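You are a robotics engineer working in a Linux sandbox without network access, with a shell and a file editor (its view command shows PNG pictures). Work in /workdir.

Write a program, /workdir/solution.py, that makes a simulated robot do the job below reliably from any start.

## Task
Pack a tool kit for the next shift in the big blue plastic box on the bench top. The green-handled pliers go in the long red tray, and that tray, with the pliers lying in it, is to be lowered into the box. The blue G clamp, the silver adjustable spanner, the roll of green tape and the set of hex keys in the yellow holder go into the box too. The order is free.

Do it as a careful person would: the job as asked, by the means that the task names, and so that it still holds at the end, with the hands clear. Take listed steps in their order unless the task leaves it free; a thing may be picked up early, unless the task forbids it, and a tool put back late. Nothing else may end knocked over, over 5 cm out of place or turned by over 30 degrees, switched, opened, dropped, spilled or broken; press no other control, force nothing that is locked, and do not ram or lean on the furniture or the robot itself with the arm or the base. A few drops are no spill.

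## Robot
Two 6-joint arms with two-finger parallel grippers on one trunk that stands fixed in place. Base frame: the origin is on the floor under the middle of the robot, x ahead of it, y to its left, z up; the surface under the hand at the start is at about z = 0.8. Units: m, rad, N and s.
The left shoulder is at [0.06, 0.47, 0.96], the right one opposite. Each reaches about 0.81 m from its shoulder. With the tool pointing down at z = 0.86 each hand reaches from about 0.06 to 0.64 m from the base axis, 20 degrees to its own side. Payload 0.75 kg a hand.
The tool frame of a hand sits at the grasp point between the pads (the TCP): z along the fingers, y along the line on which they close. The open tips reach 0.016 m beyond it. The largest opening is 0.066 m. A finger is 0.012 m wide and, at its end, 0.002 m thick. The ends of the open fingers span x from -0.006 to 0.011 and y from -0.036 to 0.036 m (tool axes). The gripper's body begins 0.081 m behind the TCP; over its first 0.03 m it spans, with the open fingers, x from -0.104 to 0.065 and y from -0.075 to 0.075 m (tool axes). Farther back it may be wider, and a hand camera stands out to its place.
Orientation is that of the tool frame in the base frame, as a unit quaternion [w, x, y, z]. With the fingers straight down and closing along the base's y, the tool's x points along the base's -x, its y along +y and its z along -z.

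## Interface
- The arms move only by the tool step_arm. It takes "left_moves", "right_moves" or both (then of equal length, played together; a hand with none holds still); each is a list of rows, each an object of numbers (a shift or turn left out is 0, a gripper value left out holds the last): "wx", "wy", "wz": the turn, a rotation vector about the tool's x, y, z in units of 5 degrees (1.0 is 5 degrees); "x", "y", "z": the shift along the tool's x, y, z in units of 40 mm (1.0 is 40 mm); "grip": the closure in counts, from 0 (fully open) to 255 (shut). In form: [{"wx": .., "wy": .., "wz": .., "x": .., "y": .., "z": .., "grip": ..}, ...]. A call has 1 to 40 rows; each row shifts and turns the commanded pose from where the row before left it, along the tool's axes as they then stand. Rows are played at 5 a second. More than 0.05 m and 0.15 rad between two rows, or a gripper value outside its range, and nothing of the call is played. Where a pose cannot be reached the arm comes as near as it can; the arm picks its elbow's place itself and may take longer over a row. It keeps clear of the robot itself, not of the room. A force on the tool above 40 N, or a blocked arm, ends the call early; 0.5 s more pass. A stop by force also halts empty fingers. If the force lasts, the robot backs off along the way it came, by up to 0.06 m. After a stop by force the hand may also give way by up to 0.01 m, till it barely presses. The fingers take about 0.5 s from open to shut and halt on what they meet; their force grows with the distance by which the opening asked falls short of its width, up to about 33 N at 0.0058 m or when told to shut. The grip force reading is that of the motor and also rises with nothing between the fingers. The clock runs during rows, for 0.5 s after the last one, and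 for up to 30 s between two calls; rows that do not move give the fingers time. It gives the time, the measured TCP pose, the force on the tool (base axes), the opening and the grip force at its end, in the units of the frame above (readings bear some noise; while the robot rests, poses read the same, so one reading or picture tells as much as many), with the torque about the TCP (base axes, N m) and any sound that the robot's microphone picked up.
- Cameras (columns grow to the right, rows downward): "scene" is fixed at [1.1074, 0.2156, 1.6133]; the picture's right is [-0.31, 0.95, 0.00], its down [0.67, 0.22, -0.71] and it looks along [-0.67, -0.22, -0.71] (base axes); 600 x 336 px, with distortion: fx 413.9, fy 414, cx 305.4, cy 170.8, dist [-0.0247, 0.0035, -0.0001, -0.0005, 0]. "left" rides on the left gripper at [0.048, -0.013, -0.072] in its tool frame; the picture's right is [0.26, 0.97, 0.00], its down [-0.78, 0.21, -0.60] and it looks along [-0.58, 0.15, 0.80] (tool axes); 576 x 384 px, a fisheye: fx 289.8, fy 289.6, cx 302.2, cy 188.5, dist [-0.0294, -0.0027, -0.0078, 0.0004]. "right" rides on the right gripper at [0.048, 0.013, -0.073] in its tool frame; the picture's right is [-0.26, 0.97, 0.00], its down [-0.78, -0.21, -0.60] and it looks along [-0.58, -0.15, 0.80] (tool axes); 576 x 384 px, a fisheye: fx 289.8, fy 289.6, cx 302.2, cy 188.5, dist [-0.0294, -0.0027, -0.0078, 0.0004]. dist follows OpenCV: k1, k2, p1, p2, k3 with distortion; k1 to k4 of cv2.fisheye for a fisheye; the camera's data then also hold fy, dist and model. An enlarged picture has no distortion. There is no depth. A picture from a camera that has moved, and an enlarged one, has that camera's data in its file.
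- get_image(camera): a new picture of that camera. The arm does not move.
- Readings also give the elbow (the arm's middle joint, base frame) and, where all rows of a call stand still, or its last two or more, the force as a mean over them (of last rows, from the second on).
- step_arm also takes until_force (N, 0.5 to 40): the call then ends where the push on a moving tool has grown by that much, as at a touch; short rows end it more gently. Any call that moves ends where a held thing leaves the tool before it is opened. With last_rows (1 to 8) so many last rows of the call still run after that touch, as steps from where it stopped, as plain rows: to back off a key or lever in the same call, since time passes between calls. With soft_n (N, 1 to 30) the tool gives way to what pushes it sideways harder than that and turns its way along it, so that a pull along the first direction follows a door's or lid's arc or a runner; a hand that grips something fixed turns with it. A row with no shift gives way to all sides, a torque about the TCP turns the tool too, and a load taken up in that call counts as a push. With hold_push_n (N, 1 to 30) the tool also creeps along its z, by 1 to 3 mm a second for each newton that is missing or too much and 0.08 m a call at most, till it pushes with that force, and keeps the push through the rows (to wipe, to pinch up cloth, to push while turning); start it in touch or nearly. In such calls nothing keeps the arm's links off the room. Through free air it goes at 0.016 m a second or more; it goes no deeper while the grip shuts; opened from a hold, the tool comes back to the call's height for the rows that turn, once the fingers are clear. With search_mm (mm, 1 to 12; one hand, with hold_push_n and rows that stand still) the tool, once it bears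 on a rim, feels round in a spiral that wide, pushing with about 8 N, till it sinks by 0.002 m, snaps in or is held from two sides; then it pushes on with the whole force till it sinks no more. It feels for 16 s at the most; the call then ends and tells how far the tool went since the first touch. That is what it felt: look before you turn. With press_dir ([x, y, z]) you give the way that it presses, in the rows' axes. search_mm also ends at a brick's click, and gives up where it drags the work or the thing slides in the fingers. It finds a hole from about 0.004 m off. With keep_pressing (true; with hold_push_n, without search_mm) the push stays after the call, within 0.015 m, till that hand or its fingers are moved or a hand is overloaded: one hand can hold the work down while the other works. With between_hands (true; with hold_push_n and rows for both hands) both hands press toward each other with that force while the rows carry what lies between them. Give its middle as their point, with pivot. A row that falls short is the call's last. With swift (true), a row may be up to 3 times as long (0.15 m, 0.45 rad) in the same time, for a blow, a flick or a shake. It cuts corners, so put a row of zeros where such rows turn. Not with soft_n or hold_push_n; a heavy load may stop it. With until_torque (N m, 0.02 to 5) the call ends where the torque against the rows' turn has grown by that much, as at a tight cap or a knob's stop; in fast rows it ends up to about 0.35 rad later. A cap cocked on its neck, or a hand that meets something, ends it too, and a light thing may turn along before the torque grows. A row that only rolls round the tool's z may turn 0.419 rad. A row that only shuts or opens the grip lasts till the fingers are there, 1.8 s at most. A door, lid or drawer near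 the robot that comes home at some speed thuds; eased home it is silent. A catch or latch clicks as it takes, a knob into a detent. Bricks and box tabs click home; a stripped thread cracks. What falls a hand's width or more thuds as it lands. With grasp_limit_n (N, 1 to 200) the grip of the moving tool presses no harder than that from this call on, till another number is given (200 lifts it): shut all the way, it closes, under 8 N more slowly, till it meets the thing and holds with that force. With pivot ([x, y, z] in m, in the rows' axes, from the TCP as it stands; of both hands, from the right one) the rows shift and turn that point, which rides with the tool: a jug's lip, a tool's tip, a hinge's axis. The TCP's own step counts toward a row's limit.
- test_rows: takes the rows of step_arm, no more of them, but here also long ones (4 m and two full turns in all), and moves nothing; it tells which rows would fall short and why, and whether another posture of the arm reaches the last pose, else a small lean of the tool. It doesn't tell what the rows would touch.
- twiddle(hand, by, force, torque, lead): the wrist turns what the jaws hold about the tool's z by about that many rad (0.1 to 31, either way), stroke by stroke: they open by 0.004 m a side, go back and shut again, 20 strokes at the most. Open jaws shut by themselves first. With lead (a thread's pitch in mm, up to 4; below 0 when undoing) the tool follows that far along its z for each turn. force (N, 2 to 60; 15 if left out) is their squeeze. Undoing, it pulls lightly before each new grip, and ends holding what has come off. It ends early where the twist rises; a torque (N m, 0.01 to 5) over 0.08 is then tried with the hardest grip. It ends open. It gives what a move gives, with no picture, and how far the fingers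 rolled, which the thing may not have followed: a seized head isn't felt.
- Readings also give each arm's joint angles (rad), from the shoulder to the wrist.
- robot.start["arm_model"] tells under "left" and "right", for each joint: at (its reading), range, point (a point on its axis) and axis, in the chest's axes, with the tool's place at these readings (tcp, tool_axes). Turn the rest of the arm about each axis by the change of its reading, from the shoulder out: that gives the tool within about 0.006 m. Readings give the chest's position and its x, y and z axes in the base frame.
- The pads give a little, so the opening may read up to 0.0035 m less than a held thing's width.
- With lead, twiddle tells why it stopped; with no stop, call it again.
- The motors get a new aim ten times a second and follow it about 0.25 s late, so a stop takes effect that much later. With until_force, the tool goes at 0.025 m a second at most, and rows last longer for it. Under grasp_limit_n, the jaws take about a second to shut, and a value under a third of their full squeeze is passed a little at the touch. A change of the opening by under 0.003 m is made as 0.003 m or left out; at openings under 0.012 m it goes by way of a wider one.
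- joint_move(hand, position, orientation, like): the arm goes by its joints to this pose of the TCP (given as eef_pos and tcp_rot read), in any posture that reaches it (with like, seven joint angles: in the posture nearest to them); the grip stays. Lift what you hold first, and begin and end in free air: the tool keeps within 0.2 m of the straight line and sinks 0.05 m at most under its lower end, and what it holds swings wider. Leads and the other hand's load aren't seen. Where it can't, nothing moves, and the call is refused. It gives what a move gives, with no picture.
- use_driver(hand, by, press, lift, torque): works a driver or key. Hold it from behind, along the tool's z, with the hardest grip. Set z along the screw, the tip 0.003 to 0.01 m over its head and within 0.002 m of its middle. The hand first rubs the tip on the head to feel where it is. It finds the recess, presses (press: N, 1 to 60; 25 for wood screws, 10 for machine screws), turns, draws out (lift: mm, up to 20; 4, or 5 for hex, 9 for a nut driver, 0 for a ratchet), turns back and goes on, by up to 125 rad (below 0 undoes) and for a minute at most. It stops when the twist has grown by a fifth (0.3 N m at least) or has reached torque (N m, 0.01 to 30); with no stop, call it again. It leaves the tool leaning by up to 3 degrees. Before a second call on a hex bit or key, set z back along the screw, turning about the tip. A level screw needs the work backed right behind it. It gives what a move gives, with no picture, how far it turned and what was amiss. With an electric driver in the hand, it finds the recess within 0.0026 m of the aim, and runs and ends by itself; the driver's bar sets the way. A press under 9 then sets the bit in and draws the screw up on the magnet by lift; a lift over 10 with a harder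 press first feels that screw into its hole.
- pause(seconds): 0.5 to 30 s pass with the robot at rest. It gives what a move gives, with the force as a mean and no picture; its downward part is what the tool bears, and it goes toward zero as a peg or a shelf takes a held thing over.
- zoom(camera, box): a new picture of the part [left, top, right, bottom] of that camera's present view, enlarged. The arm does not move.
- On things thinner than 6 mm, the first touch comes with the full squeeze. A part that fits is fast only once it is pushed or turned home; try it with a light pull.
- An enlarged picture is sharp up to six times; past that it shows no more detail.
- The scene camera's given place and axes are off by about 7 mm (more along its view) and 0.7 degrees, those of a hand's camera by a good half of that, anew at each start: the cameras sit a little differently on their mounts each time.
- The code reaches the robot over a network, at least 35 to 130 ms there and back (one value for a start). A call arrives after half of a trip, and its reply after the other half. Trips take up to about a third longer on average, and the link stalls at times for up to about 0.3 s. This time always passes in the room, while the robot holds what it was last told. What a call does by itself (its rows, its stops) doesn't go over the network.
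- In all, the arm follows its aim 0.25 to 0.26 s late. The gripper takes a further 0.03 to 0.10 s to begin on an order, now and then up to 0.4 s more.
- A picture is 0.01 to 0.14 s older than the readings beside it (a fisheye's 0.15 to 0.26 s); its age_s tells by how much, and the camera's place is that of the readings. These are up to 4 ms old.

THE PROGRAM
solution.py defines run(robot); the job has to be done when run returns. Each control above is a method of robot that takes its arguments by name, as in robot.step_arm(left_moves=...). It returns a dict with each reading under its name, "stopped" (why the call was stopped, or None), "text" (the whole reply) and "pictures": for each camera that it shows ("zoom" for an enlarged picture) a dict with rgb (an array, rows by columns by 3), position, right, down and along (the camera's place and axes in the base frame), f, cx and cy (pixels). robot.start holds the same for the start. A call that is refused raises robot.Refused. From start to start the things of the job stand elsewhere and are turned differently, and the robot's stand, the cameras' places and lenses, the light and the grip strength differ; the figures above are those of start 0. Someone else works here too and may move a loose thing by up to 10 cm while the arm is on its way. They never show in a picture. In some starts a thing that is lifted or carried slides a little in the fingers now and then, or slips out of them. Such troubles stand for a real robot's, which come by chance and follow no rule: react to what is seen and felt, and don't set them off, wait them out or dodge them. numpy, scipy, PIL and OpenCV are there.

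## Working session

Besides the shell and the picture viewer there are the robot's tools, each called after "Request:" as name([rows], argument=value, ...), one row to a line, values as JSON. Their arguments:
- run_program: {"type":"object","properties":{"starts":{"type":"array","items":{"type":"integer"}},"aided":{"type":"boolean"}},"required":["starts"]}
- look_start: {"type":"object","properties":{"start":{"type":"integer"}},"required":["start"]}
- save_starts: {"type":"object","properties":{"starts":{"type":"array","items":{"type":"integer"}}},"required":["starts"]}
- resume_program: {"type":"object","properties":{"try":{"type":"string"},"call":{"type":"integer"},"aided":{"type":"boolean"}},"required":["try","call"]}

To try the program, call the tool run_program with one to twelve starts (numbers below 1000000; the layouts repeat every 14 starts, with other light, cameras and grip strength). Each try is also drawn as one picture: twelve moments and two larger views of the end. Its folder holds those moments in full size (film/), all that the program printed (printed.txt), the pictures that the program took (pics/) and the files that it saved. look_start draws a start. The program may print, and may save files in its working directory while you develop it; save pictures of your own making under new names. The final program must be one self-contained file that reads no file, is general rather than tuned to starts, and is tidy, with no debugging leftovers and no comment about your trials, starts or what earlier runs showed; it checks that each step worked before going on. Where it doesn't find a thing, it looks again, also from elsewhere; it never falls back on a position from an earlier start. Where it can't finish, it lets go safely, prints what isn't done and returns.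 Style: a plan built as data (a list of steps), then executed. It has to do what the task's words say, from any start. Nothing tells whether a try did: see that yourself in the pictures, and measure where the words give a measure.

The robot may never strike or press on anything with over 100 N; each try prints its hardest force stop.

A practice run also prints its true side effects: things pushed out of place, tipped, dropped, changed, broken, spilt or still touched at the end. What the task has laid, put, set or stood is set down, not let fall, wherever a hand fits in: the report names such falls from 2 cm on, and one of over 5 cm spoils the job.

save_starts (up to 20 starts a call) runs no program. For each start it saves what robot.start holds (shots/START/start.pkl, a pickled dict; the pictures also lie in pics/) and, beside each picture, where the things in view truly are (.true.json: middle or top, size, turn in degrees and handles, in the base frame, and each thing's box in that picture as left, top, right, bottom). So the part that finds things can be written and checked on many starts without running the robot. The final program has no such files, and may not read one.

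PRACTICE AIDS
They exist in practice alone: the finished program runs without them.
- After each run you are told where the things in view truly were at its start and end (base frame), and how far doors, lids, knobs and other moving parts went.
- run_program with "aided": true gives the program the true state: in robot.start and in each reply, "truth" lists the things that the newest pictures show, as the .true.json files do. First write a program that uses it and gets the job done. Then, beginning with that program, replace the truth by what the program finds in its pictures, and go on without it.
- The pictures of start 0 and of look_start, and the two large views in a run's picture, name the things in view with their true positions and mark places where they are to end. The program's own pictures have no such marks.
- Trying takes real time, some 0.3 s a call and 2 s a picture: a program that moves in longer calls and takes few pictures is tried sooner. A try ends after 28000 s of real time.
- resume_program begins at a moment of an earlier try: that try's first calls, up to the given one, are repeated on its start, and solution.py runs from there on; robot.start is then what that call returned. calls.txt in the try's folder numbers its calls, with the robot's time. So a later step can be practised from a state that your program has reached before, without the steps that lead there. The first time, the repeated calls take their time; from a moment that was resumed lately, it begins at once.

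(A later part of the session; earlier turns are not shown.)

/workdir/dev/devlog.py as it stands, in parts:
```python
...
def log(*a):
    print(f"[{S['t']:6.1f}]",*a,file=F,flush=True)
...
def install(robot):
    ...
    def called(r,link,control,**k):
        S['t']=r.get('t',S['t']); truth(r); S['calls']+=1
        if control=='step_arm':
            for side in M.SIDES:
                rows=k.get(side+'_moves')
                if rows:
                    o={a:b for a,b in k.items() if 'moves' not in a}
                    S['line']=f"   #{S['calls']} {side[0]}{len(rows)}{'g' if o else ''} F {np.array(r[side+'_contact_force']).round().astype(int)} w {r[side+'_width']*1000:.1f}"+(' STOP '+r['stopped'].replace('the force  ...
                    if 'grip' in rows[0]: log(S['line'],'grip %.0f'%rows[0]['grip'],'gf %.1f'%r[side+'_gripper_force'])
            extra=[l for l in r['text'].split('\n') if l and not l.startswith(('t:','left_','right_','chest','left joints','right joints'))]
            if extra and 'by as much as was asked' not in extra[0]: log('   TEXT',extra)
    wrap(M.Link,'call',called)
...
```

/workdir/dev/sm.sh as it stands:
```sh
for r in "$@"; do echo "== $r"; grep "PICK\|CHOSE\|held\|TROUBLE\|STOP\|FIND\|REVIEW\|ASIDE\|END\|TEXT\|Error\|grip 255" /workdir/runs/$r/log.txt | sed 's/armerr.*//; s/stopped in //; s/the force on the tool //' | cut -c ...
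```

```bash
cd /workdir; sh dev/sm.sh 009_start0 | head -70; grep -v "track\|seek" runs/009_start0/log.txt | awk '/PICK spanner/{f=1} f' | cut -c1-170 | head -50
```

```text
== 009_start0
[  11.2] FIND tray cpu 34
[  45.7] FIND pliers cpu 35
[  50.7] CHOSE pliers 0 (12.0 -0.0 3.0 | 0.0 0.0 yaw 180.0) L 565
[  50.7] PICK pliers left cost 0.00 hand (26.0 0.0 19.5 | 0.0 0.0 yaw 180.0) 
[  69.6]    #27 l2 F [ 0 -1  6] w 32.9 grip 255 gf 33.3
[  72.8]   v17 held 0.91/0.69 in hand (26.1 0.2 -18.3 | -0.1 -1.3 yaw -178.6) world (365.1 388.5 836.6 | 0.1 -2.3 yaw 125.1)
[  72.8] CHOSE pliers 0 (12.0 -0.0 3.0 | 0.0 0.0 yaw 180.0) L 562
[  81.5]   v19 held 0.80/0.70 in hand (30.6 0.4 -17.3 | -1.0 -6.0 yaw -178.4) world (555.4 217.6 964.9 | -1.6 -5.0 yaw -173.8)
[  90.6]   v20 held 0.89/0.70 in hand (28.3 1.0 -20.8 | -2.4 -4.2 yaw -179.1) world (547.0 215.6 859.4 | -1.3 2.0 yaw -175.8)
[  97.5]   v21 held 0.92/0.69 in hand (27.1 0.7 -20.9 | -1.0 -5.4 yaw -178.9) world (546.7 217.7 840.6 | 1.5 -0.9 yaw -174.5)
[ 106.9]   v22 held 0.92/0.68 in hand (26.4 0.8 -21.1 | -2.1 -6.9 yaw -178.9) world (548.2 217.4 809.1 | -0.7 -0.7 yaw -174.3)
[ 116.3] FIND tray cpu 38
[ 119.4] CHOSE tray 29 (0.0 144.0 5.0 | 0.0 0.0 yaw 180.0) L 541
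[ 119.4] PICK tray left cost 3.50 hand (-22.6 32.7 25.6 | -7.5 -25.1 yaw -1.8) 
[ 144.6]    #73 l2 F [ 7 -5  8] w 1.9 grip 255 gf 32.8
[ 147.9]   v28 held 1.00/0.23 in hand (9.2 -30.9 -31.4 | 1.9 25.5 yaw -0.7) world (530.3 216.1 832.7 | -4.3 0.8 yaw 2.1)
[ 147.9] CHOSE tray 0 (0.0 132.0 5.0 | 0.0 0.0 yaw 180.0) L 532
[ 160.7]   v30 held 1.00/0.23 in hand (9.3 -30.9 -31.2 | 1.7 25.3 yaw -0.7) world (310.2 -46.8 960.0 | 1.4 0.9 yaw -89.7)
[ 168.1]   v31 held 1.00/0.23 in hand (9.2 -31.0 -31.3 | 1.7 25.5 yaw -0.8) world (305.9 -49.2 841.2 | 0.4 0.3 yaw -90.3)
[ 171.9]   v32 held 1.00/0.23 in hand (9.0 -31.0 -31.4 | 1.7 25.7 yaw -0.9) world (303.5 -48.3 807.3 | 0.1 0.2 yaw -90.2)
[ 181.7] FIND clamp cpu 50
[ 189.0] CHOSE clamp 19 (-24.0 -120.0 5.0 | 0.0 0.0 yaw -15.0) L 584
[ 189.0] PICK clamp right cost 2.29 hand (11.6 39.0 20.9 | 0.0 -25.0 yaw 0.0) 
[ 209.9]    #109 r2 F [-8 -6  5] w 21.5 grip 255 gf 33.3
[ 213.2]   v38 held 0.91/0.54 in hand (-19.1 -39.3 -14.5 | -1.7 23.7 yaw 0.1) world (406.9 -335.1 832.0 | -3.1 0.3 yaw 5.1)
[ 213.2] CHOSE clamp 1 (-24.0 -108.0 5.0 | 0.0 0.0 yaw -15.0) L 579
[ 223.7]   v40 held 0.82/0.55 in hand (-19.2 -39.5 -14.7 | -1.4 23.8 yaw 0.2) world (544.1 -76.9 958.5 | -1.3 0.0 yaw 75.1)
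[ 225.3]    TEXT ['stops so far: 1, the hardest at 40 N', 'row 3 (right hand): passed its limit at 40 N (the readings are from after the stop); the co
[ 225.3]    #118 r3 F [-21 -17 -11] w 21.5 STOP row 3 (right hand): passed its limit at 40 N (the readings are from after the stop); the commanded pos
[ 226.4]    TEXT ['stops so far: 1, the hardest at 40 N']
[ 227.6]    TEXT ['stops so far: 1, the hardest at 40 N']
[ 228.8]    TEXT ['stops so far: 1, the hardest at 40 N', "row 1 (right hand): changed by as much as was asked; the commanded pose now lies on the row
[ 228.8]    #121 r7g F [-25 -20 -12] w 21.5 STOP row 1 (right hand): guard -> (511.7 -51.1 862.8 | 0.1 -24.7 yaw 75.1) miss [ -5.1  -4.4 113.2] 1.1 L5
[ 234.9]    TEXT ['stops so far: 1, the hardest at 40 N']
[ 235.9]   v41 held 0.84/0.56 in hand (-19.4 -39.2 -14.5 | -1.2 24.1 yaw -0.1) world (544.3 -73.7 829.3 | -0.3 0.5 yaw 74.6)
[ 237.4]    TEXT ['stops so far: 2, the hardest at 40 N', 'row 3 (right hand): passed its limit at 40 N (the readings are from after the stop); the co
[ 237.4]    #125 r3 F [-7 -5 -2] w 21.5 STOP row 3 (right hand): passed its limit at 40 N (the readings are from after the stop); the commanded pose i
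[ 237.4] TROUBLE the right arm was stopped: row 3 (right hand): passed its limit at 40 N (the readings are from after the stop); the commanded pose is
[ 239.3]    TEXT ['stops so far: 3, the hardest at 40 N', 'row 7 (right hand): passed its limit at 40 N (the readings are from after the stop); the co
[ 239.3]    #126 r12 F [7 4 1] w 21.5 STOP row 7 (right hand): passed its limit at 40 N (the readings are from after the stop); the commanded pose is 
[ 243.7]    TEXT ['stops so far: 3, the hardest at 40 N']
[ 248.5]    TEXT ['stops so far: 3, the hardest at 40 N']
[ 256.6]    TEXT ['stops so far: 3, the hardest at 40 N']
[ 257.8]    TEXT ['stops so far: 3, the hardest at 40 N']
[ 259.9]    TEXT ['stops so far: 3, the hardest at 40 N']
[ 264.0]    TEXT ['stops so far: 3, the hardest at 40 N']
[ 265.2]    TEXT ['stops so far: 3, the hardest at 40 N']
[ 265.2] FIND clamp cpu 56
[ 267.1]    TEXT ['stops so far: 3, the hardest at 40 N']
[ 268.2] CHOSE clamp 6 (-72.0 -72.0 5.0 | 0.0 0.0 yaw -90.0) L 573
[ 268.2] PICK clamp right cost 1.66 hand (13.2 37.3 23.6 | 7.7 -18.1 yaw 1.3) 
[ 272.4]    TEXT ['stops so far: 3, the hardest at 40 N']
[ 274.2]    TEXT ['stops so far: 3, the hardest at 40 N']
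[ 281.7]    TEXT ['stops so far: 3, the hardest at 40 N']
[ 284.3]    TEXT ['stops so far: 3, the hardest at 40 N']
[ 285.5]    TEXT ['stops so far: 3, the hardest at 40 N']
[ 287.6]    TEXT ['stops so far: 3, the hardest at 40 N']
[ 288.8]    TEXT ['stops so far: 3, the hardest at 40 N']
[ 289.9]    #151 r2 F [-11  -5   6] w 21.5 grip 255 gf 32.3
[ 289.9]    TEXT ['stops so far: 3, the hardest at 40 N']
[ 292.1]    TEXT ['stops so far: 3, the hardest at 40 N']
[ 293.2]   v47 held 0.93/0.54 in hand (-17.4 -40.1 -12.3 | -8.8 16.4 yaw 0.2) world (408.5 -332.4 833.7 | -5.0 -0.1 yaw 4.5)
[ 293.2] CHOSE clamp 1 (-84.0 -84.0 5.0 | 0.0 0.0 yaw -90.0) L 572
[ 297.8]    TEXT ['stops so far: 3, the hardest at 40 N']
[ 301.9]    TEXT ['stops so far: 3, the hardest at 40 N']
[ 303.4]   v49 held 0.80/0.55 in hand (-17.4 -40.0 -12.3 | -8.4 16.4 yaw 0.2) world (525.7 -130.0 959.5 | -1.4 -1.3 yaw 0.3)
[ 304.9]    TEXT ['stops so far: 4, the hardest at 40 N', 'row 3 (right hand): passed its limit at 40 N (the readings are from after the stop); the co
[ 304.9]    #160 r3 F [-15 -12  -8] w 21.1 STOP row 3 (right hand): passed its limit at 40 N (the readings are from after the stop); the commanded pos
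[ 306.3]    TEXT ['stops so far: 4, the hardest at 40 N']
[ 334.7] PICK spanner right cost 2.40 hand (20.3 2.7 22.2 | 7.5 -25.1 yaw -178.2) armerr [-1.2  0.3  2.4] [-6.4 -1.8  1.3]
[ 337.8]    #179 r2 F [12  2  0] w 55.1 grip 43 gf 0.0
[ 337.8]    TEXT ['stops so far: 4, the hardest at 40 N']
[ 339.8]    TEXT ['stops so far: 4, the hardest at 40 N']
[ 339.8]    #180 r7 F [15 -1  3] w 55.1 -> (437.8 -458.0 985.0 | 7.9 -25.1 yaw 11.8) miss [0.1 2.8 1.2] 0.1 L367
[ 347.8]    TEXT ['stops so far: 4, the hardest at 40 N']
[ 347.8]    #184 r7g F [ 2 -1  6] w 55.1 -> (440.7 -456.6 862.4 | 7.9 -25.1 yaw 11.8) miss [ 0.7 -2.   0.9] 0.5 L310
[ 350.3]    TEXT ['stops so far: 4, the hardest at 40 N']
[ 350.3]    #187 r3 F [-12   4   1] w 55.1 -> (440.1 -458.1 852.4 | 7.9 -24.8 yaw 12.1) miss [-1.5  0.1  1.4] 0.4 L316
[ 351.5]    TEXT ['stops so far: 4, the hardest at 40 N']
[ 351.5]    #188 r3 F [-12   0   3] w 55.1 -> (440.1 -458.1 852.4 | 7.9 -24.8 yaw 12.1) miss [ 0.5 -0.2  0.3] 0.4 L318
[ 353.6]    TEXT ['stops so far: 4, the hardest at 40 N', "stopped in row 3 (right hand): the force on the tool changed by as much as was asked; the commanded pose now li
[ 353.6]    #189 r3g F [-3  0  3] w 54.4 STOP stopped in row 3 (right hand): guard -> (440.1 -458.1 825.4 | 7.9 -24.8 yaw 12.1) miss [2.8 0.1 3.6] 0.6 L314
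[ 354.8]    TEXT ['stops so far: 4, the hardest at 40 N']
[ 354.8]    #190 r3 F [-5 -1 19] w 54.4 -> (440.1 -458.1 822.4 | 7.9 -24.8 yaw 12.1) miss [ 2.8 -0.1  6.3] 0.9 L313
[ 355.9]    TEXT ['stops so far: 4, the hardest at 40 N']
[ 355.9]    #191 r3 F [-10  -1  29] w 54.0 -> (440.1 -458.1 822.4 | 7.9 -24.8 yaw 12.1) miss [ 3.  -0.4  6.2] 1.1 L313
[ 357.1]    TEXT ['stops so far: 4, the hardest at 40 N']
[ 357.1]    #192 r3 F [-16   0  31] w 54.0 -> (440.1 -458.1 822.4 | 7.9 -24.8 yaw 12.1) miss [ 3.  -0.5  6. ] 1.0 L313
[ 358.3]    #193 r2 F [-13  -7  27] w 22.6 grip 255 gf 32.3
[ 358.3]    TEXT ['stops so far: 4, the hardest at 40 N']
[ 360.5]    TEXT ['stops so far: 4, the hardest at 40 N']
[ 360.5]    #194 r8 F [ -1   0 -15] w 22.6 -> (444.3 -467.3 865.8 | 6.8 -25.8 yaw 11.8) miss [-10.7  10.  -23.4] 4.3 L319
[ 361.6]   v57 held 0.64/0.66 in hand (-3.1 3.8 -67.6 | 18.4 -54.6 yaw -165.1) world (452.7 -439.4 780.3 | 16.0 -31.1 yaw -155.7)
[ 361.6] LAY
[ 361.6] Traceback (most recent call last):
  File "/workdir/dev/devlog.py", line 102, in run
    try: M.run(robot)
         ~~~~~^^^^^^^
  File "/workdir/dev/main.py", line 1539, in run
    attempt(packer.perform, step)
    ~~~~~~~^^^^^^^^^^^^^^^^^^^^^^
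  File "/workdir/dev/main.py", line 1529, in attempt
    action(*arguments)
    ~~~~~~^^^^^^^^^^^^
  File "/workdir/dev/main.py", line 1468, in perform
    self.lay(hold.arm, step, later)
    ~~~~~~~~^^^^^^^^^^^^^^^^^^^^^^^
  File "/workdir/dev/devlog.py", line 19, in g
    r=f(*a,**k)
  File "/workdir/dev/main.py", line 1399, in lay
    hold, seat = self.choose(step, holds, later)
                 ~~~~~~~~~~~^^^^^^^^^^^^^^^^^^^^
  File "/workdir/dev/devlog.py", line 19, in g
    r=f(*a,**k)
  File "/workdir/dev/main.py", line 1345, in choose
    return place_in_box(self.chart, holds, later) if step.holder == "box" else place_in_tray(self.chart, holds)
           ~~~~~~~~~~~~^^^^^^^^^^^^^^^^^^^^^^^^^^
  File "/workdir/dev/main.py", line 1085, in place_in_box
    first = Places(chart, holds)
```

View /workdir/runs/009_start0/film.png

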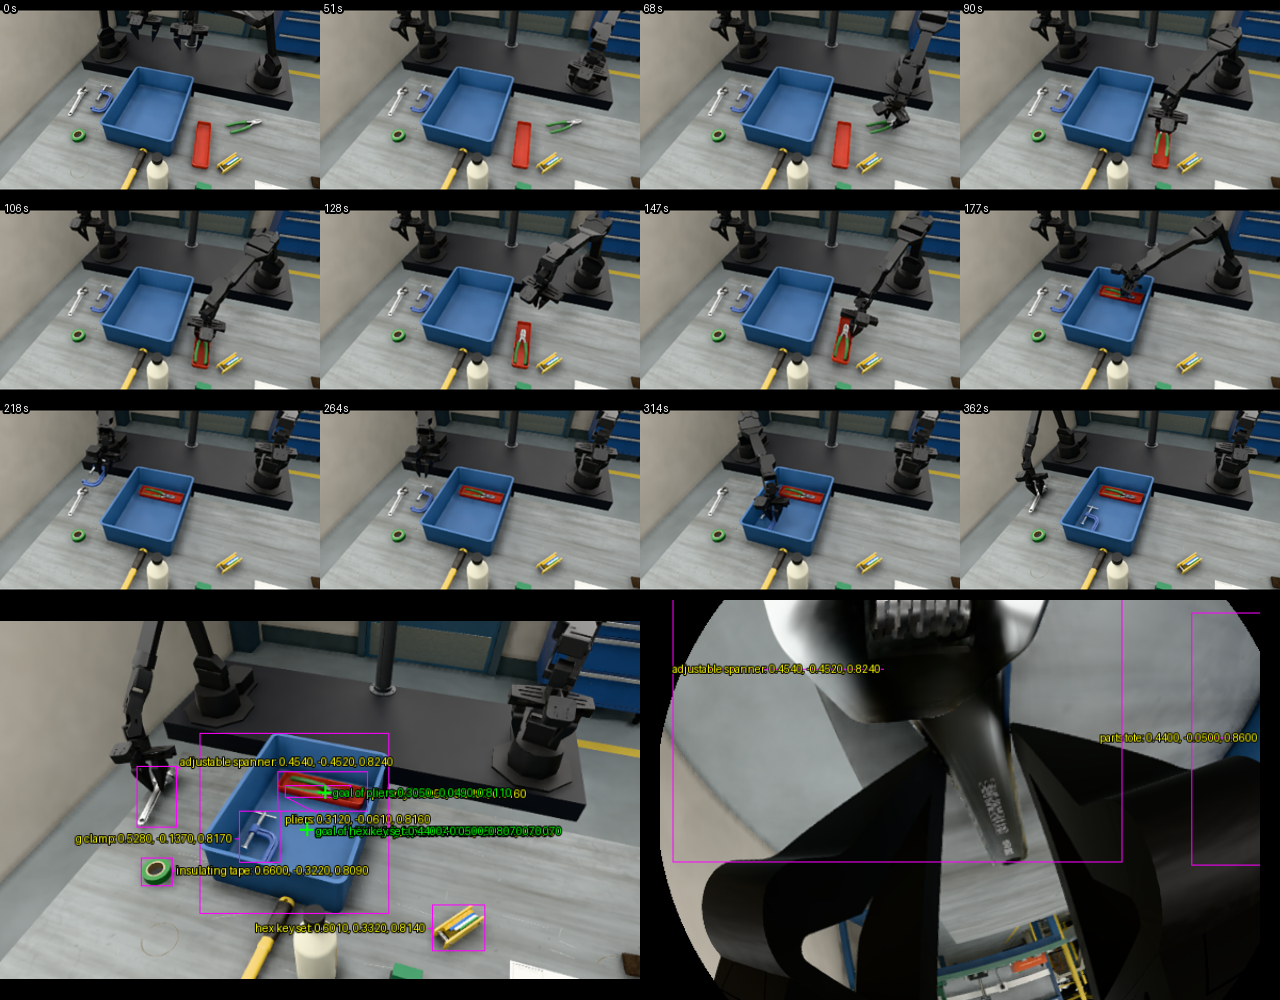

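```bash
cd /workdir; sed -i "s/if extra and 'by as much as was asked' not in extra\[0\]: log('   TEXT',extra)/extra=[l for l in extra if 'as was asked' not in l and 'stops so far' not in l and 'passed its limit' not in l]\n            if extra: log('   TEXT',extra)/" dev/devlog.py; cat > dev/lg.sh <<'X'
# lg.sh RUN from to [pattern to drop]
awk -v a=$2 -v b=$3 '{t=substr($0,2,6)+0} t>=a&&t<=b' /workdir/runs/$1/log.txt | grep -v "stops so far\|${4:-track\|seek}" | sed 's/stopped in //; s/the force on the tool //; s/(the readings.*measured one//; s/ (right hand)//; s/ (left hand)//' | cut -c1-175
X
sh dev/lg.sh 009_start0 213 245; sh dev/lg.sh 009_start0 297 335; sh dev/lg.sh 009_start0 330 350 zzz | grep spanner
```

```text
[ 213.2]   v38 held 0.91/0.54 in hand (-19.1 -39.3 -14.5 | -1.7 23.7 yaw 0.1) world (406.9 -335.1 832.0 | -3.1 0.3 yaw 5.1)
[ 213.2] LAY
[ 213.2] CHOSE clamp 1 (-24.0 -108.0 5.0 | 0.0 0.0 yaw -15.0) L 579
[ 217.6]    #113 r11 F [  3   1 -14] w 21.5 -> (414.9 -294.4 985.0 | -1.5 -23.4 yaw 5.6) miss [-1.3  1.6 -0.8] 0.1 L389
[ 222.3]    #114 r21 F [-26 -21 -13] w 21.5 -> (507.9 -54.5 985.0 | 0.1 -24.7 yaw 75.3) miss [ 1.1 -1.4 -5.4] 0.9 L581
[ 223.7]   v40 held 0.82/0.55 in hand (-19.2 -39.5 -14.7 | -1.4 23.8 yaw 0.2) world (544.1 -76.9 958.5 | -1.3 0.0 yaw 75.1)
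[ 225.3]    #118 r3 F [-21 -17 -11] w 21.5 STOP row 3: passed its limit at 40 N  -> (507.5 -54.5 985.0 | 0.1 -24.7 yaw 75.1) miss [ 0.1 -1.2 -9.5] 1.1 L579
[ 226.4]    #119 r3 F [16 13 -3] w 21.5 -> (507.5 -54.5 985.0 | 0.1 -24.7 yaw 75.1) miss [-0.4  0.2 -9. ] 0.8 L579
[ 227.6]    #120 r3 F [  3   3 -12] w 21.5 -> (507.5 -54.5 985.0 | 0.1 -24.7 yaw 75.1) miss [-1.   0.1 -8.1] 0.8 L579
[ 228.8]    #121 r7g F [-25 -20 -12] w 21.5 STOP row 1: guard -> (511.7 -51.1 862.8 | 0.1 -24.7 yaw 75.1) miss [ -5.1  -4.4 113.2] 1.1 L579
[ 234.9]    #122 r6g F [4 2 2] w 21.5 -> (511.7 -51.1 862.8 | 0.1 -24.7 yaw 75.1) miss [ -1.6  -0.8 -11.3] 1.3 L554
[ 235.9]   v41 held 0.84/0.56 in hand (-19.4 -39.2 -14.5 | -1.2 24.1 yaw -0.1) world (544.3 -73.7 829.3 | -0.3 0.5 yaw 74.6)
[ 237.4]    #125 r3 F [-7 -5 -2] w 21.5 STOP row 3: passed its limit at 40 N  -> (511.9 -51.1 862.6 | 0.1 -24.7 yaw 75.3) miss [ -6.5  -3.9 -23.5] 1.9 L550
[ 237.4] TROUBLE the right arm was stopped: row 3: passed its limit at 40 N 
[ 239.3]    #126 r12 F [7 4 1] w 21.5 STOP row 7: passed its limit at 40 N  -> (501.1 -58.4 985.0 | 1.0 -23.0 yaw 75.4) miss [  -4.9   -3.  -126.7] 5.3 L559
[ 243.7]    #127 r19 F [  7   6 -11] w 21.5 -> (501.1 -58.4 985.0 | 1.0 -23.0 yaw 75.4) miss [ -2.1  -1.5 -18.1] 1.8 L577
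[ 297.8]    #155 r11 F [  2  -1 -15] w 21.1 -> (417.8 -292.3 985.0 | 3.9 -16.4 yaw 5.1) miss [-3.  -0.2  0.3] 0.1 L401
[ 301.9]    #156 r18 F [-24 -21 -14] w 21.1 -> (535.1 -95.1 985.0 | 7.6 -18.0 yaw 0.2) miss [ 2.4  2.9 -3.8] 0.7 L582
[ 303.4]   v49 held 0.80/0.55 in hand (-17.4 -40.0 -12.3 | -8.4 16.4 yaw 0.2) world (525.7 -130.0 959.5 | -1.4 -1.3 yaw 0.3)
[ 304.9]    #160 r3 F [-15 -12  -8] w 21.1 STOP row 3: passed its limit at 40 N  -> (535.2 -95.2 985.0 | 7.6 -18.0 yaw 0.1) miss [ -1.4   0.5 -20. ] 2.3 L578
[ 306.3]    #161 r4 F [  2   2 -14] w 21.1 -> (535.2 -95.2 985.0 | 7.6 -18.0 yaw 0.1) miss [ -1.4   1.2 -16.3] 1.8 L578
[ 307.4]    #162 r3 F [14 12 -5] w 21.1 -> (535.2 -95.2 985.0 | 7.6 -18.0 yaw 0.1) miss [-0.4  0.9  2. ] 0.5 L578
[ 314.5]    #163 r8g F [3 1 2] w 21.1 -> (535.2 -95.2 863.1 | 7.6 -18.0 yaw 0.1) miss [3.8 0.6 5.5] 0.9 L546
[ 315.6]   v50 held 0.71/0.55 in hand (-17.5 -40.5 -12.7 | -9.0 15.9 yaw 0.6) world (527.3 -132.5 844.7 | -1.0 -2.9 yaw 0.2)
[ 317.1]    #166 r3 F [ 1  0 -1] w 21.1 -> (535.4 -94.9 863.9 | 7.6 -18.0 yaw -0.2) miss [ 1.4 -1.3 -0. ] 0.2 L545
[ 319.5]    #167 r4g F [2 2 3] w 21.1 -> (535.4 -94.9 828.9 | 7.6 -18.0 yaw -0.2) miss [ 0.3 -2.2  0.3] 0.3 L540
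[ 320.6]   v51 held 0.85/0.55 in hand (-17.6 -39.9 -12.4 | -7.7 17.2 yaw 0.2) world (523.3 -134.7 806.8 | -0.4 -0.7 yaw -0.1)
[ 321.9]    #170 r2 F [3 1 2] w 33.3 grip 127 gf 0.0
[ 324.1]    #171 r8 F [ 0  0 -9] w 33.3 -> (536.1 -97.0 868.8 | 7.5 -17.9 yaw -0.3) miss [1.9 0.5 5.3] 0.7 L547
[ 328.2]    #174 r10 F [-11  -9  -2] w 33.3 -> (537.9 -97.4 985.0 | 11.8 -20.7 yaw -0.4) miss [-2.1  0.   2.3] 0.3 L578
[ 329.4]    #175 r2 F [5 2 5] w 65.9 grip 0 gf 0.0
[ 329.4] FIND spanner cpu 63
[ 333.6]    #176 r18 F [16  2  1] w 65.9 -> (400.3 -453.1 1000.0 | 0.0 0.0 yaw 2.9) miss [-0.6 -1.4 -0.7] 1.3 L425
[ 334.7] CHOSE spanner 20 (36.0 -60.0 5.0 | 0.0 0.0 yaw 135.0) L 562
[ 334.7] PICK spanner right cost 2.40 hand (20.3 2.7 22.2 | 7.5 -25.1 yaw -178.2) armerr [-1.2  0.3  2.4] [-6.4 -1.8  1.3]
[ 334.7]   v53 right track spanner 0.78/1.00 ok (463.1 -446.9 800.4 | -0.4 0.1 yaw -170.0) err [-0.9  3.1  0.4] yaw -0.0
[ 334.7] CHOSE spanner 20 (36.0 -60.0 5.0 | 0.0 0.0 yaw 135.0) L 562
[ 334.7] PICK spanner right cost 2.40 hand (20.3 2.7 22.2 | 7.5 -25.1 yaw -178.2) armerr [-1.2  0.3  2.4] [-6.4 -1.8  1.3]
[ 339.8]   v54 scene track spanner 0.84/1.00 ok (459.5 -450.5 800.2 | -0.4 -0.0 yaw -169.7) err [-4.5 -0.5  0.2] yaw 0.3
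[ 341.1]   v55 right track spanner 0.88/0.44 ok (459.6 -450.5 800.2 | -0.4 -0.0 yaw -169.8) err [-4.4 -0.5  0.2] yaw 0.2
[ 348.8]   v56 right track spanner 0.89/0.64 ok (461.0 -452.6 800.2 | -0.4 -0.2 yaw -170.0) err [-3.  -2.6  0.2] yaw -0.0
```

```bash
cd /workdir; sh dev/sm.sh 009_start1 | grep -v "stops so far" | head -90 | cut -c1-140
```

```text
== 009_start1
[  11.2] FIND tray cpu 38
[  44.1] ASIDE tray
[  44.1] PICK tray left cost 0.27 hand (-13.0 -31.0 23.0 | 0.0 0.0 yaw 180.0) 
[  66.3]    #26 l2 F [11 -3 -2] w 2.0 grip 255 gf 33.2
[  69.5]   v16 held 1.00/0.12 in hand (-12.3 -31.2 -20.5 | 0.3 -0.6 yaw 179.5) world (403.5 353.3 839.4 | 0.3 -0.8 yaw 172.1)
[  85.0] FIND tray cpu 41
[  88.3] CHOSE pliers 0 (-12.0 0.0 3.0 | 0.0 0.0 yaw 0.0) L 487
[  88.3] PICK pliers left cost 0.00 hand (26.0 0.0 19.5 | 0.0 0.0 yaw 180.0) 
[ 107.9]    #52 l2 F [ 0  1 10] w 33.4 grip 255 gf 32.6
[ 111.2]   v22 held 0.90/0.69 in hand (22.1 0.7 -26.4 | -2.4 -20.7 yaw -179.1) world (307.3 434.6 828.3 | -2.7 -21.7 yaw 179.7)
[ 111.2] CHOSE pliers 0 (-12.0 0.0 3.0 | 0.0 0.0 yaw 0.0) L 426
[ 113.9]    TEXT ['row 8 (left hand): the held thing left the tool; the commanded pose is now the measured one']
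[ 113.9] TROUBLE the pliers slipped out of the fingers
[ 116.7] FIND tray cpu 42
[ 120.5] FIND pliers cpu 42
[ 124.8] CHOSE pliers 0 (12.0 -0.0 3.0 | 0.0 0.0 yaw 180.0) L 521
[ 124.8] PICK pliers left cost 1.05 hand (32.0 0.0 19.5 | 0.0 0.0 yaw 0.0) 
[ 148.6]    #76 l2 F [5 0 8] w 39.2 grip 255 gf 33.1
[ 151.9]   v28 held 0.99/0.36 in hand (-34.1 6.0 -22.4 | 6.9 0.8 yaw -1.2) world (382.3 396.9 834.1 | 6.9 1.0 yaw 18.4)
[ 151.9] CHOSE pliers 0 (12.0 -0.0 3.0 | 0.0 0.0 yaw 180.0) L 509
[ 158.6]   v30 held 0.96/0.37 in hand (-34.4 7.0 -23.5 | 8.1 -0.4 yaw -3.1) world (488.4 377.1 961.8 | 2.6 -1.9 yaw 22.8)
[ 158.6] TROUBLE the tray is no longer where it was
[ 158.6] CHOSE pliers 0 (12.0 -0.0 3.0 | 0.0 0.0 yaw 180.0) L 510
[ 161.1]   v33 held 0.99/0.37 in hand (-34.4 7.8 -24.4 | 11.6 -0.4 yaw -3.2) world (488.7 377.6 960.8 | 6.1 -1.9 yaw 22.7)
[ 161.1] TROUBLE the tray is no longer where it was
[ 161.1] CHOSE pliers 0 (12.0 -0.0 3.0 | 0.0 0.0 yaw 180.0) L 504
[ 163.4]   v36 held 0.98/0.37 in hand (-34.5 8.0 -24.7 | 12.0 -1.4 yaw -3.8) world (488.7 377.8 960.5 | 6.5 -3.0 yaw 22.3)
[ 163.4] TROUBLE the tray is no longer where it was
[ 183.1] FIND tray cpu 47
[ 186.2] FIND pliers cpu 48
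[ 190.0] CHOSE pliers 0 (12.0 -0.0 3.0 | 0.0 0.0 yaw 180.0) L 521
[ 190.0] PICK pliers left cost 0.55 hand (32.0 0.0 19.5 | 0.0 0.0 yaw 0.0) 
[ 213.4]    #119 l2 F [-8  1  3] w 39.6 grip 255 gf 33.0
[ 216.7]   v44 held 0.98/0.36 in hand (-33.6 4.8 -22.1 | 4.5 1.2 yaw 0.3) world (386.8 398.6 834.2 | 5.4 1.4 yaw 16.1)
[ 216.7] CHOSE pliers 0 (12.0 -0.0 3.0 | 0.0 0.0 yaw 180.0) L 514
[ 223.1]   v46 held 0.98/0.37 in hand (-34.1 6.2 -23.4 | 6.6 1.0 yaw -1.6) world (492.9 382.3 962.1 | 3.5 -1.0 yaw 24.3)
[ 223.1] TROUBLE the tray is no longer where it was
[ 223.1] CHOSE pliers 0 (12.0 -0.0 3.0 | 0.0 0.0 yaw 180.0) L 511
[ 225.3]   v49 held 0.99/0.36 in hand (-34.2 6.4 -23.5 | 6.8 0.4 yaw -2.3) world (492.9 382.4 962.2 | 3.7 -1.7 yaw 23.6)
[ 225.3] TROUBLE the tray is no longer where it was
[ 225.3] CHOSE pliers 0 (12.0 -0.0 3.0 | 0.0 0.0 yaw 180.0) L 512
[ 227.5]   v52 held 0.97/0.37 in hand (-34.2 7.0 -24.2 | 8.6 0.1 yaw -2.6) world (492.9 383.0 961.6 | 5.5 -2.0 yaw 23.3)
[ 227.5] TROUBLE the tray is no longer where it was
[ 246.9] FIND clamp cpu 52
[ 252.8] CHOSE clamp 40 (72.0 -84.0 5.0 | 0.0 0.0 yaw -90.0) L 574
[ 252.8] PICK clamp right cost 7.25 hand (-32.7 1.3 25.5 | 13.6 -38.4 yaw 95.5) 
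[ 278.4]    #162 r2 F [-4  0  0] w 21.2 grip 255 gf 32.7
[ 281.6]   v59 held 0.91/0.30 in hand (-10.4 -38.8 -14.6 | -40.0 -13.2 yaw -84.2) world (446.0 -205.7 833.8 | -1.2 -1.8 yaw 4.2)
[ 281.6] CHOSE clamp 0 (72.0 -84.0 5.0 | 0.0 0.0 yaw -90.0) L 586
[ 292.6]   v61 held 0.93/0.30 in hand (-11.3 -38.5 -13.6 | -41.7 -12.1 yaw -83.8) world (507.5 -21.5 953.2 | -1.7 0.2 yaw -90.2)
[ 301.2]   v62 held 0.90/0.30 in hand (-11.3 -38.6 -13.7 | -41.5 -12.4 yaw -83.9) world (514.5 -14.2 842.2 | 0.3 0.0 yaw -91.0)
[ 305.1]   v63 held 0.81/0.30 in hand (-11.9 -38.9 -12.2 | -41.4 -12.9 yaw -84.8) world (513.4 -13.5 804.9 | -0.1 -0.2 yaw -91.7)
[ 313.8] FIND spanner cpu 59
[ 319.3] CHOSE spanner 4 (-72.0 -72.0 5.0 | 0.0 0.0 yaw -60.0) L 554
[ 319.3] PICK spanner right cost 0.21 hand (18.9 1.0 18.7 | 0.0 -18.0 yaw 180.0) 
[ 340.7]    #199 r3 F [-3 -1  4] w 55.2 STOP row 3 (right hand): passed its limit at 40 N (the readings are from after the stop); the comman
[ 340.7] TROUBLE the right arm was stopped: row 3 (right hand): passed its limit at 40 N (the readings are from after the stop); the command
[ 344.9] FIND spanner cpu 61
[ 348.2] CHOSE spanner 2 (-60.0 -84.0 5.0 | 0.0 0.0 yaw -60.0) L 562
[ 348.2] PICK spanner right cost 0.06 hand (17.1 1.0 18.1 | -0.0 -10.0 yaw 180.0) 
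[ 367.0]    #214 r3g F [-5  1  1] w 55.2 STOP row 3 (right hand): guard -> (447.1 -363.5 820.8 | 0.3 -9.6 yaw -22.3) miss [ 0.8 -0.2  2. ] 0
[ 371.4]    #218 r2 F [ 2  1 -1] w 49.6 STOP row 1 (right hand): passed its limit at 56 N (the readings are from after the stop); the comman
[ 372.4] TROUBLE the fingers missed the spanner
[ 376.7] FIND spanner cpu 65
[ 380.0] CHOSE spanner 2 (-60.0 -84.0 5.0 | 0.0 0.0 yaw -60.0) L 562
[ 380.0] PICK spanner right cost 0.06 hand (17.1 1.0 18.1 | -0.0 -10.0 yaw 180.0) 
[ 404.0]    #238 r2 F [-3 -1  1] w 45.6 STOP row 1 (right hand): passed its limit at 59 N (the readings are from after the stop); the comman
[ 405.0] TROUBLE the fingers missed the spanner
[ 409.4] FIND hex keys cpu 69
[ 416.8] CHOSE hex keys 1 (72.0 48.0 5.0 | 0.0 0.0 yaw 0.0) L 519
[ 416.8] PICK hex keys left cost 6.28 hand (-0.5 4.9 34.1 | -23.2 -18.5 yaw -3.9) 
[ 426.8]    #251 l6g F [12 -2  2] w 65.6 STOP row 2 (left hand): guard -> (672.8 287.7 874.2 | -23.1 -18.5 yaw -0.6) miss [-25.7   2.4  65.1
[ 428.6]    #252 l5g F [ 5  0 -2] w 65.6 STOP row 1 (left hand): guard -> (672.8 287.7 874.2 | -23.1 -18.5 yaw -0.6) miss [-21.    3.4  52.8
[ 429.8]    #253 l4g F [ 6 -1  2] w 65.6 STOP row 1 (left hand): guard -> (672.8 287.7 874.2 | -23.1 -18.5 yaw -0.6) miss [-21.1   2.4  54.7
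[ 430.9]    #254 l4g F [ 2 -1  0] w 65.6 STOP row 1 (left hand): guard -> (672.8 287.7 874.2 | -23.1 -18.5 yaw -0.6) miss [-20.2   2.2  55.1
[ 430.9] TROUBLE something is in the way of the hex keys
[ 432.7] FIND hex keys cpu 72
[ 435.8] CHOSE hex keys 1 (72.0 48.0 5.0 | 0.0 0.0 yaw 0.0) L 522
[ 435.8] PICK hex keys left cost 7.06 hand (-0.5 4.9 34.1 | -23.2 -18.5 yaw -3.9) 
[ 445.6]    #264 l6g F [19 -3  1] w 65.6 STOP row 2 (left hand): guard -> (673.9 288.1 874.3 | -23.1 -18.6 yaw -0.5) miss [-26.1   2.6  65.2
[ 447.3]    #265 l5g F [ 0  0 -4] w 65.6 STOP row 1 (left hand): guard -> (673.9 288.1 874.3 | -23.1 -18.6 yaw -0.5) miss [-25.5   3.7  58. 
[ 449.4]    #266 l5g F [12 -2  0] w 65.6 STOP row 2 (left hand): guard -> (673.9 288.1 874.3 | -23.1 -18.6 yaw -0.5) miss [-21.    3.   43.8
[ 451.0]    #267 l4g F [ 1  0 -3] w 65.6 STOP row 1 (left hand): guard -> (673.9 288.1 874.3 | -23.1 -18.6 yaw -0.5) miss [-20.2   2.8  35. 
[ 452.5]    #268 l4g F [-4  0 -2] w 65.6 STOP row 1 (left hand): guard -> (673.9 288.1 874.3 | -23.1 -18.6 yaw -0.5) miss [-18.7   2.6  33.2
[ 454.0]    #269 l4g F [-4  2 -2] w 65.6 STOP row 1 (left hand): guard -> (673.9 288.1 874.3 | -23.1 -18.6 yaw -0.5) miss [-18.1   2.4  28.1
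[ 454.0] TROUBLE something is in the way of the hex keys
[ 456.2] FIND hex keys cpu 76
[ 459.3] CHOSE hex keys 1 (72.0 48.0 5.0 | 0.0 0.0 yaw 0.0) L 523
[ 459.3] PICK hex keys left cost 7.88 hand (-0.5 4.9 34.1 | -23.2 -18.5 yaw -3.9) 
```

View /workdir/runs/009_start1/film.png

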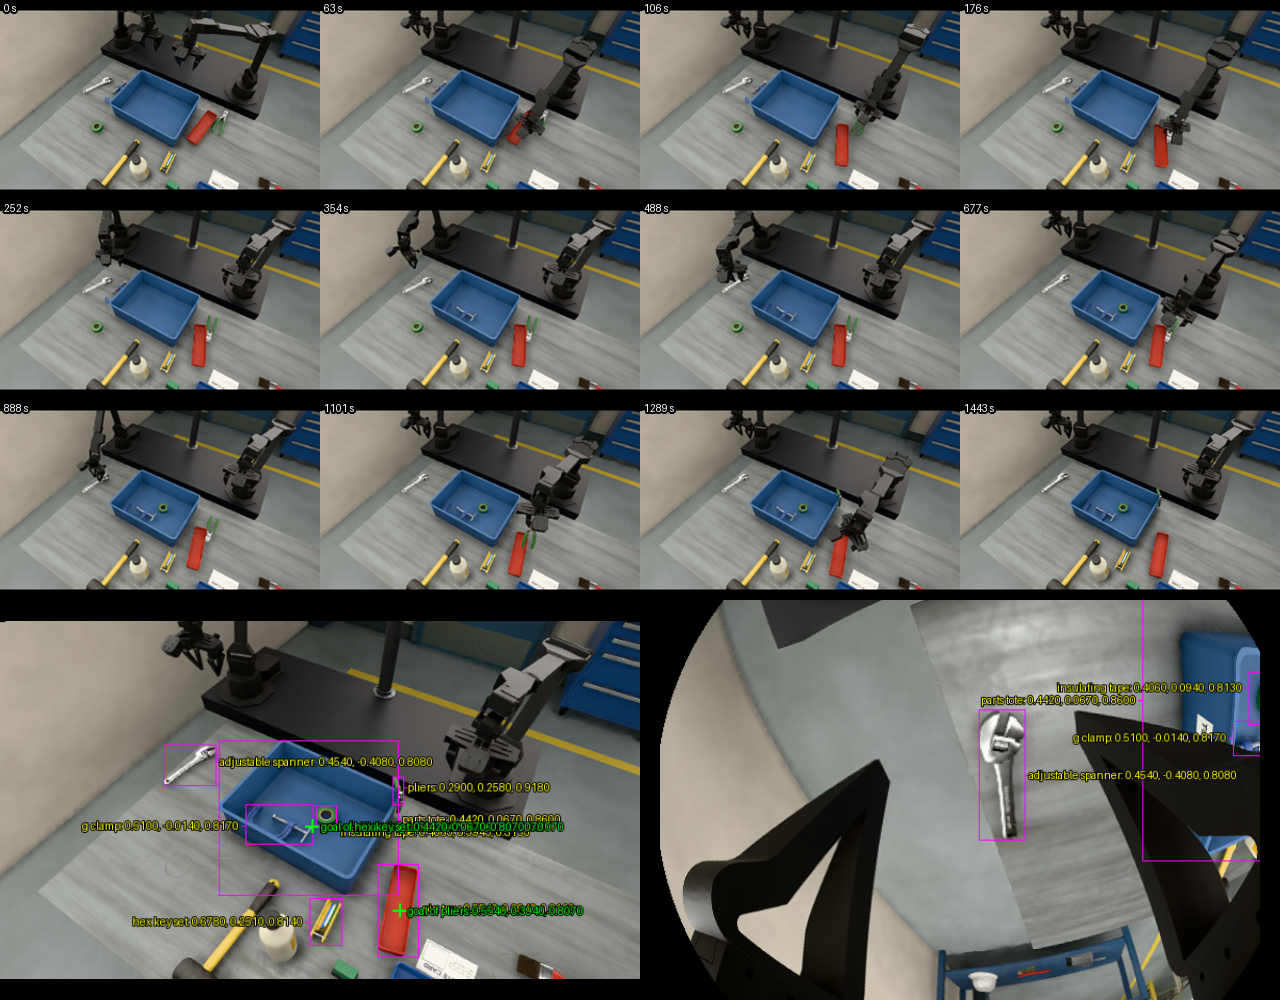

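```bash
cd /workdir; cat dev/probe1.py; cat dev/j3.py; ls runs/007_start0 runs/007_start2; head -c 1200 runs/009_start1/calls.txt
```

```text
from main import *
import pickle
def run(robot):
    link=Link(robot); chart=Map(); arms=[Arm(s,link,chart) for s in SIDES]
    cmd={a.side:a.reading for a in arms}; log=[]
    rng=np.random.default_rng(1)
    def go(goals,still=2,pace=.03,**o):
        rows={}
        n=max(len(a.line(cmd[a.side],g,pace)) for a,g in zip(arms,goals))
        paths={}
        for a,g in zip(arms,goals):
            path=[cmd[a.side]]+a.line(cmd[a.side],g,pace); path+= [path[-1]]*(n+1-len(path)+still)
            steps=[untwist(UPRIGHT@inv(p)@q@UPRIGHT)/np.repeat([0.04,5*DEG],3) for p,q in zip(path,path[1:])]
            rows[a.side+'_moves']=[dict(zip(("x","y","z","wx","wy","wz"),s.tolist())) for s in steps]
            cmd[a.side]=path[-1]; paths[a.side]=path
        r=link.call('step_arm',**rows,**o)
        if r['stopped']: print(r['stopped'])
        log.append(dict(paths=paths,r={k:v for k,v in r.items() if k not in('text','truth','pictures')}))
    def pause(s):
        r=link.call('pause',seconds=s); log.append(dict(paths={k:[v] for k,v in cmd.items()},r={k:v for k,v in r.items() if k not in('text','truth','pictures')}))
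    pause(.5)
    go([a.home for a in arms])
    for k in range(9):
        rad=rng.uniform(.3,.54); h=rng.uniform(-.35,.1); yaw=rng.uniform(-1.2,1.2); lean=rng.choice([0,0,20,35])*DEG
        G=[flat(*a.shoulder[:2],a.sign*h,1.0)@shift(x=rad)@frame(turn([0,-lean,0]))@flat(0,0,a.sign*yaw) for a in arms]
        G=[shift(*( .15*np.sin(lean)*np.array([np.cos(h),np.sin(h)*a.sign])))@g for a,g in zip(arms,G)]
        go(G); pause(.5); pause(2)
        go([shift(z=-.04)@g for g in G]); pause(.5)
        go([shift(z=-.045)@g for g in G])
        for j in range(3):
            d=rng.normal(0,.004,3); go([shift(*d)@shift(z=-.045)@g for g in G])
        go(G,pace=.01); pause(1)
    pickle.dump(dict(log=log,sh={a.side:a.shoulder for a in arms},start={k:v for k,v in robot.start.items() if k!='pictures'}),open('log.pkl','wb'))
from j1 import *
from scipy.optimize import least_squares
np.set_printoptions(precision=2)
# play-operator model on increments: predict dq from dc
D=[]
for st in (0,2,5):
    L=pickle.load(open(f'../runs/007_start{st}/log.pkl','rb'))
    for s in SIDES:
        sh=L['sh'][s]; E=L['log']
        Q=np.array([joints(reading(e['r'],s),sh) for e in E])
        H0=reading(L['start'],s)
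        def C(p):
            X=H0@twist(p[:6])@inv(H0); return np.array([joints(X@e['paths'][s][-1],sh) for e in E])
        dq=np.vstack([np.zeros(6),np.diff(Q,axis=0)])
        r1=np.cos(Q[:,1])*.306; r2=np.cos(Q[:,1]-Q[:,2])*.3
        def res(p):
            d=C(p)-Q; out=[]
            for j,(b0,b1,s0,s1) in enumerate(p[6:].reshape(6,4)):
                m=abs(dq[:,j])>.012; m[:2]=False; g=(r1+r2-.45) if j==1 else np.zeros(len(Q))
                out.append((d[:,j]-s0-s1*g-np.sign(dq[:,j])*(b0+b1*g))[m]*1000)
            res.parts=out
            return np.r_[np.concatenate(out),p[6:].reshape(6,4)[[0,3,5],2]*3000,p*1]
        r=least_squares(res,np.zeros(30)); res(r.x); P=r.x[6:].reshape(6,4)*1000
        print(st,s,'off',r.x[:6]*1000,'band',P[:,0],'b1 %.0f'%P[1,1],'sag',P[[1,2,4],2],'s1 %.0f'%P[1,3],'sd',np.array([x.std() for x in res.parts]))
        if st==2 and s=='left':
            d=(C(r.x)-Q)*1000
            for i in range(len(Q)):
                if abs(dq[i,1])>.012 : print('      r %.2f %.2f dq %.0f d %.1f | elbow dq %.0f d %.1f | pitch %.0f %.1f'%(r1[i],r2[i],dq[i,1]*1000,d[i,1],dq[i,2]*1000,d[i,2],dq[i,4]*1000,d[i,4]))
runs/007_start0:
calls.txt
film
film.png
log.pkl
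pics
printed.txt
solution.py

runs/007_start2:
calls.txt
film
film.png
log.pkl
pics
printed.txt
solution.py
1 5.5 s step_arm
2 8.5 s step_arm
3 8.6 s zoom
4 8.7 s zoom
5 8.8 s zoom
6 10.0 s pause
7 10.1 s get_image
8 11.2 s pause
9 11.3 s get_image
10 43.1 s step_arm
11 44.1 s pause
12 44.2 s get_image
13 47.5 s step_arm
14 49.1 s step_arm
15 49.2 s zoom
16 50.5 s pause
17 50.6 s get_image
18 56.7 s step_arm
19 57.8 s pause
20 57.9 s get_image
21 59.3 s step_arm
22 61.4 s step_arm
23 62.7 s step_arm
24 63.9 s step_arm
25 65.1 s step_arm
26 66.3 s step_arm
27 68.4 s step_arm
28 69.5 s pause
29 69.6 s get_image
30 73.3 s step_arm
31 76.0 s step_arm
32 77.2 s step_arm
33 79.4 s step_arm
34 80.5 s pause
35 80.5 s get_image
36 83.7 s step_arm
37 85.0 s step_arm
38 87.2 s step_arm
39 88.3 s pause
40 88.4 s get_image
41 89.8 s step_arm
42 92.4 s step_arm
43 92.5 s zoom
44 93.7 s pause
45 93.8 s get_image
46 100.4 s step_arm
47 101.5 s pause
48 101.5 s get_image
49 103.0 s step_arm
50 105.0 s step_arm
51 106.2 s step_arm
52 107.9 s step_arm
53 110.1 s step_arm
54 111.2 s pause
55 111.2 s get_image
56 113.9 s step_arm
57 115.3 s step_arm
58 116.7 s step_arm
59 119.5 s step_arm
60 120.5 s pause
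61 120.7 s get_image
62 123.7 s step_arm
63 124.8 s pause
64 124.8 s get_image
65 126.5 s step_arm
66 12
```

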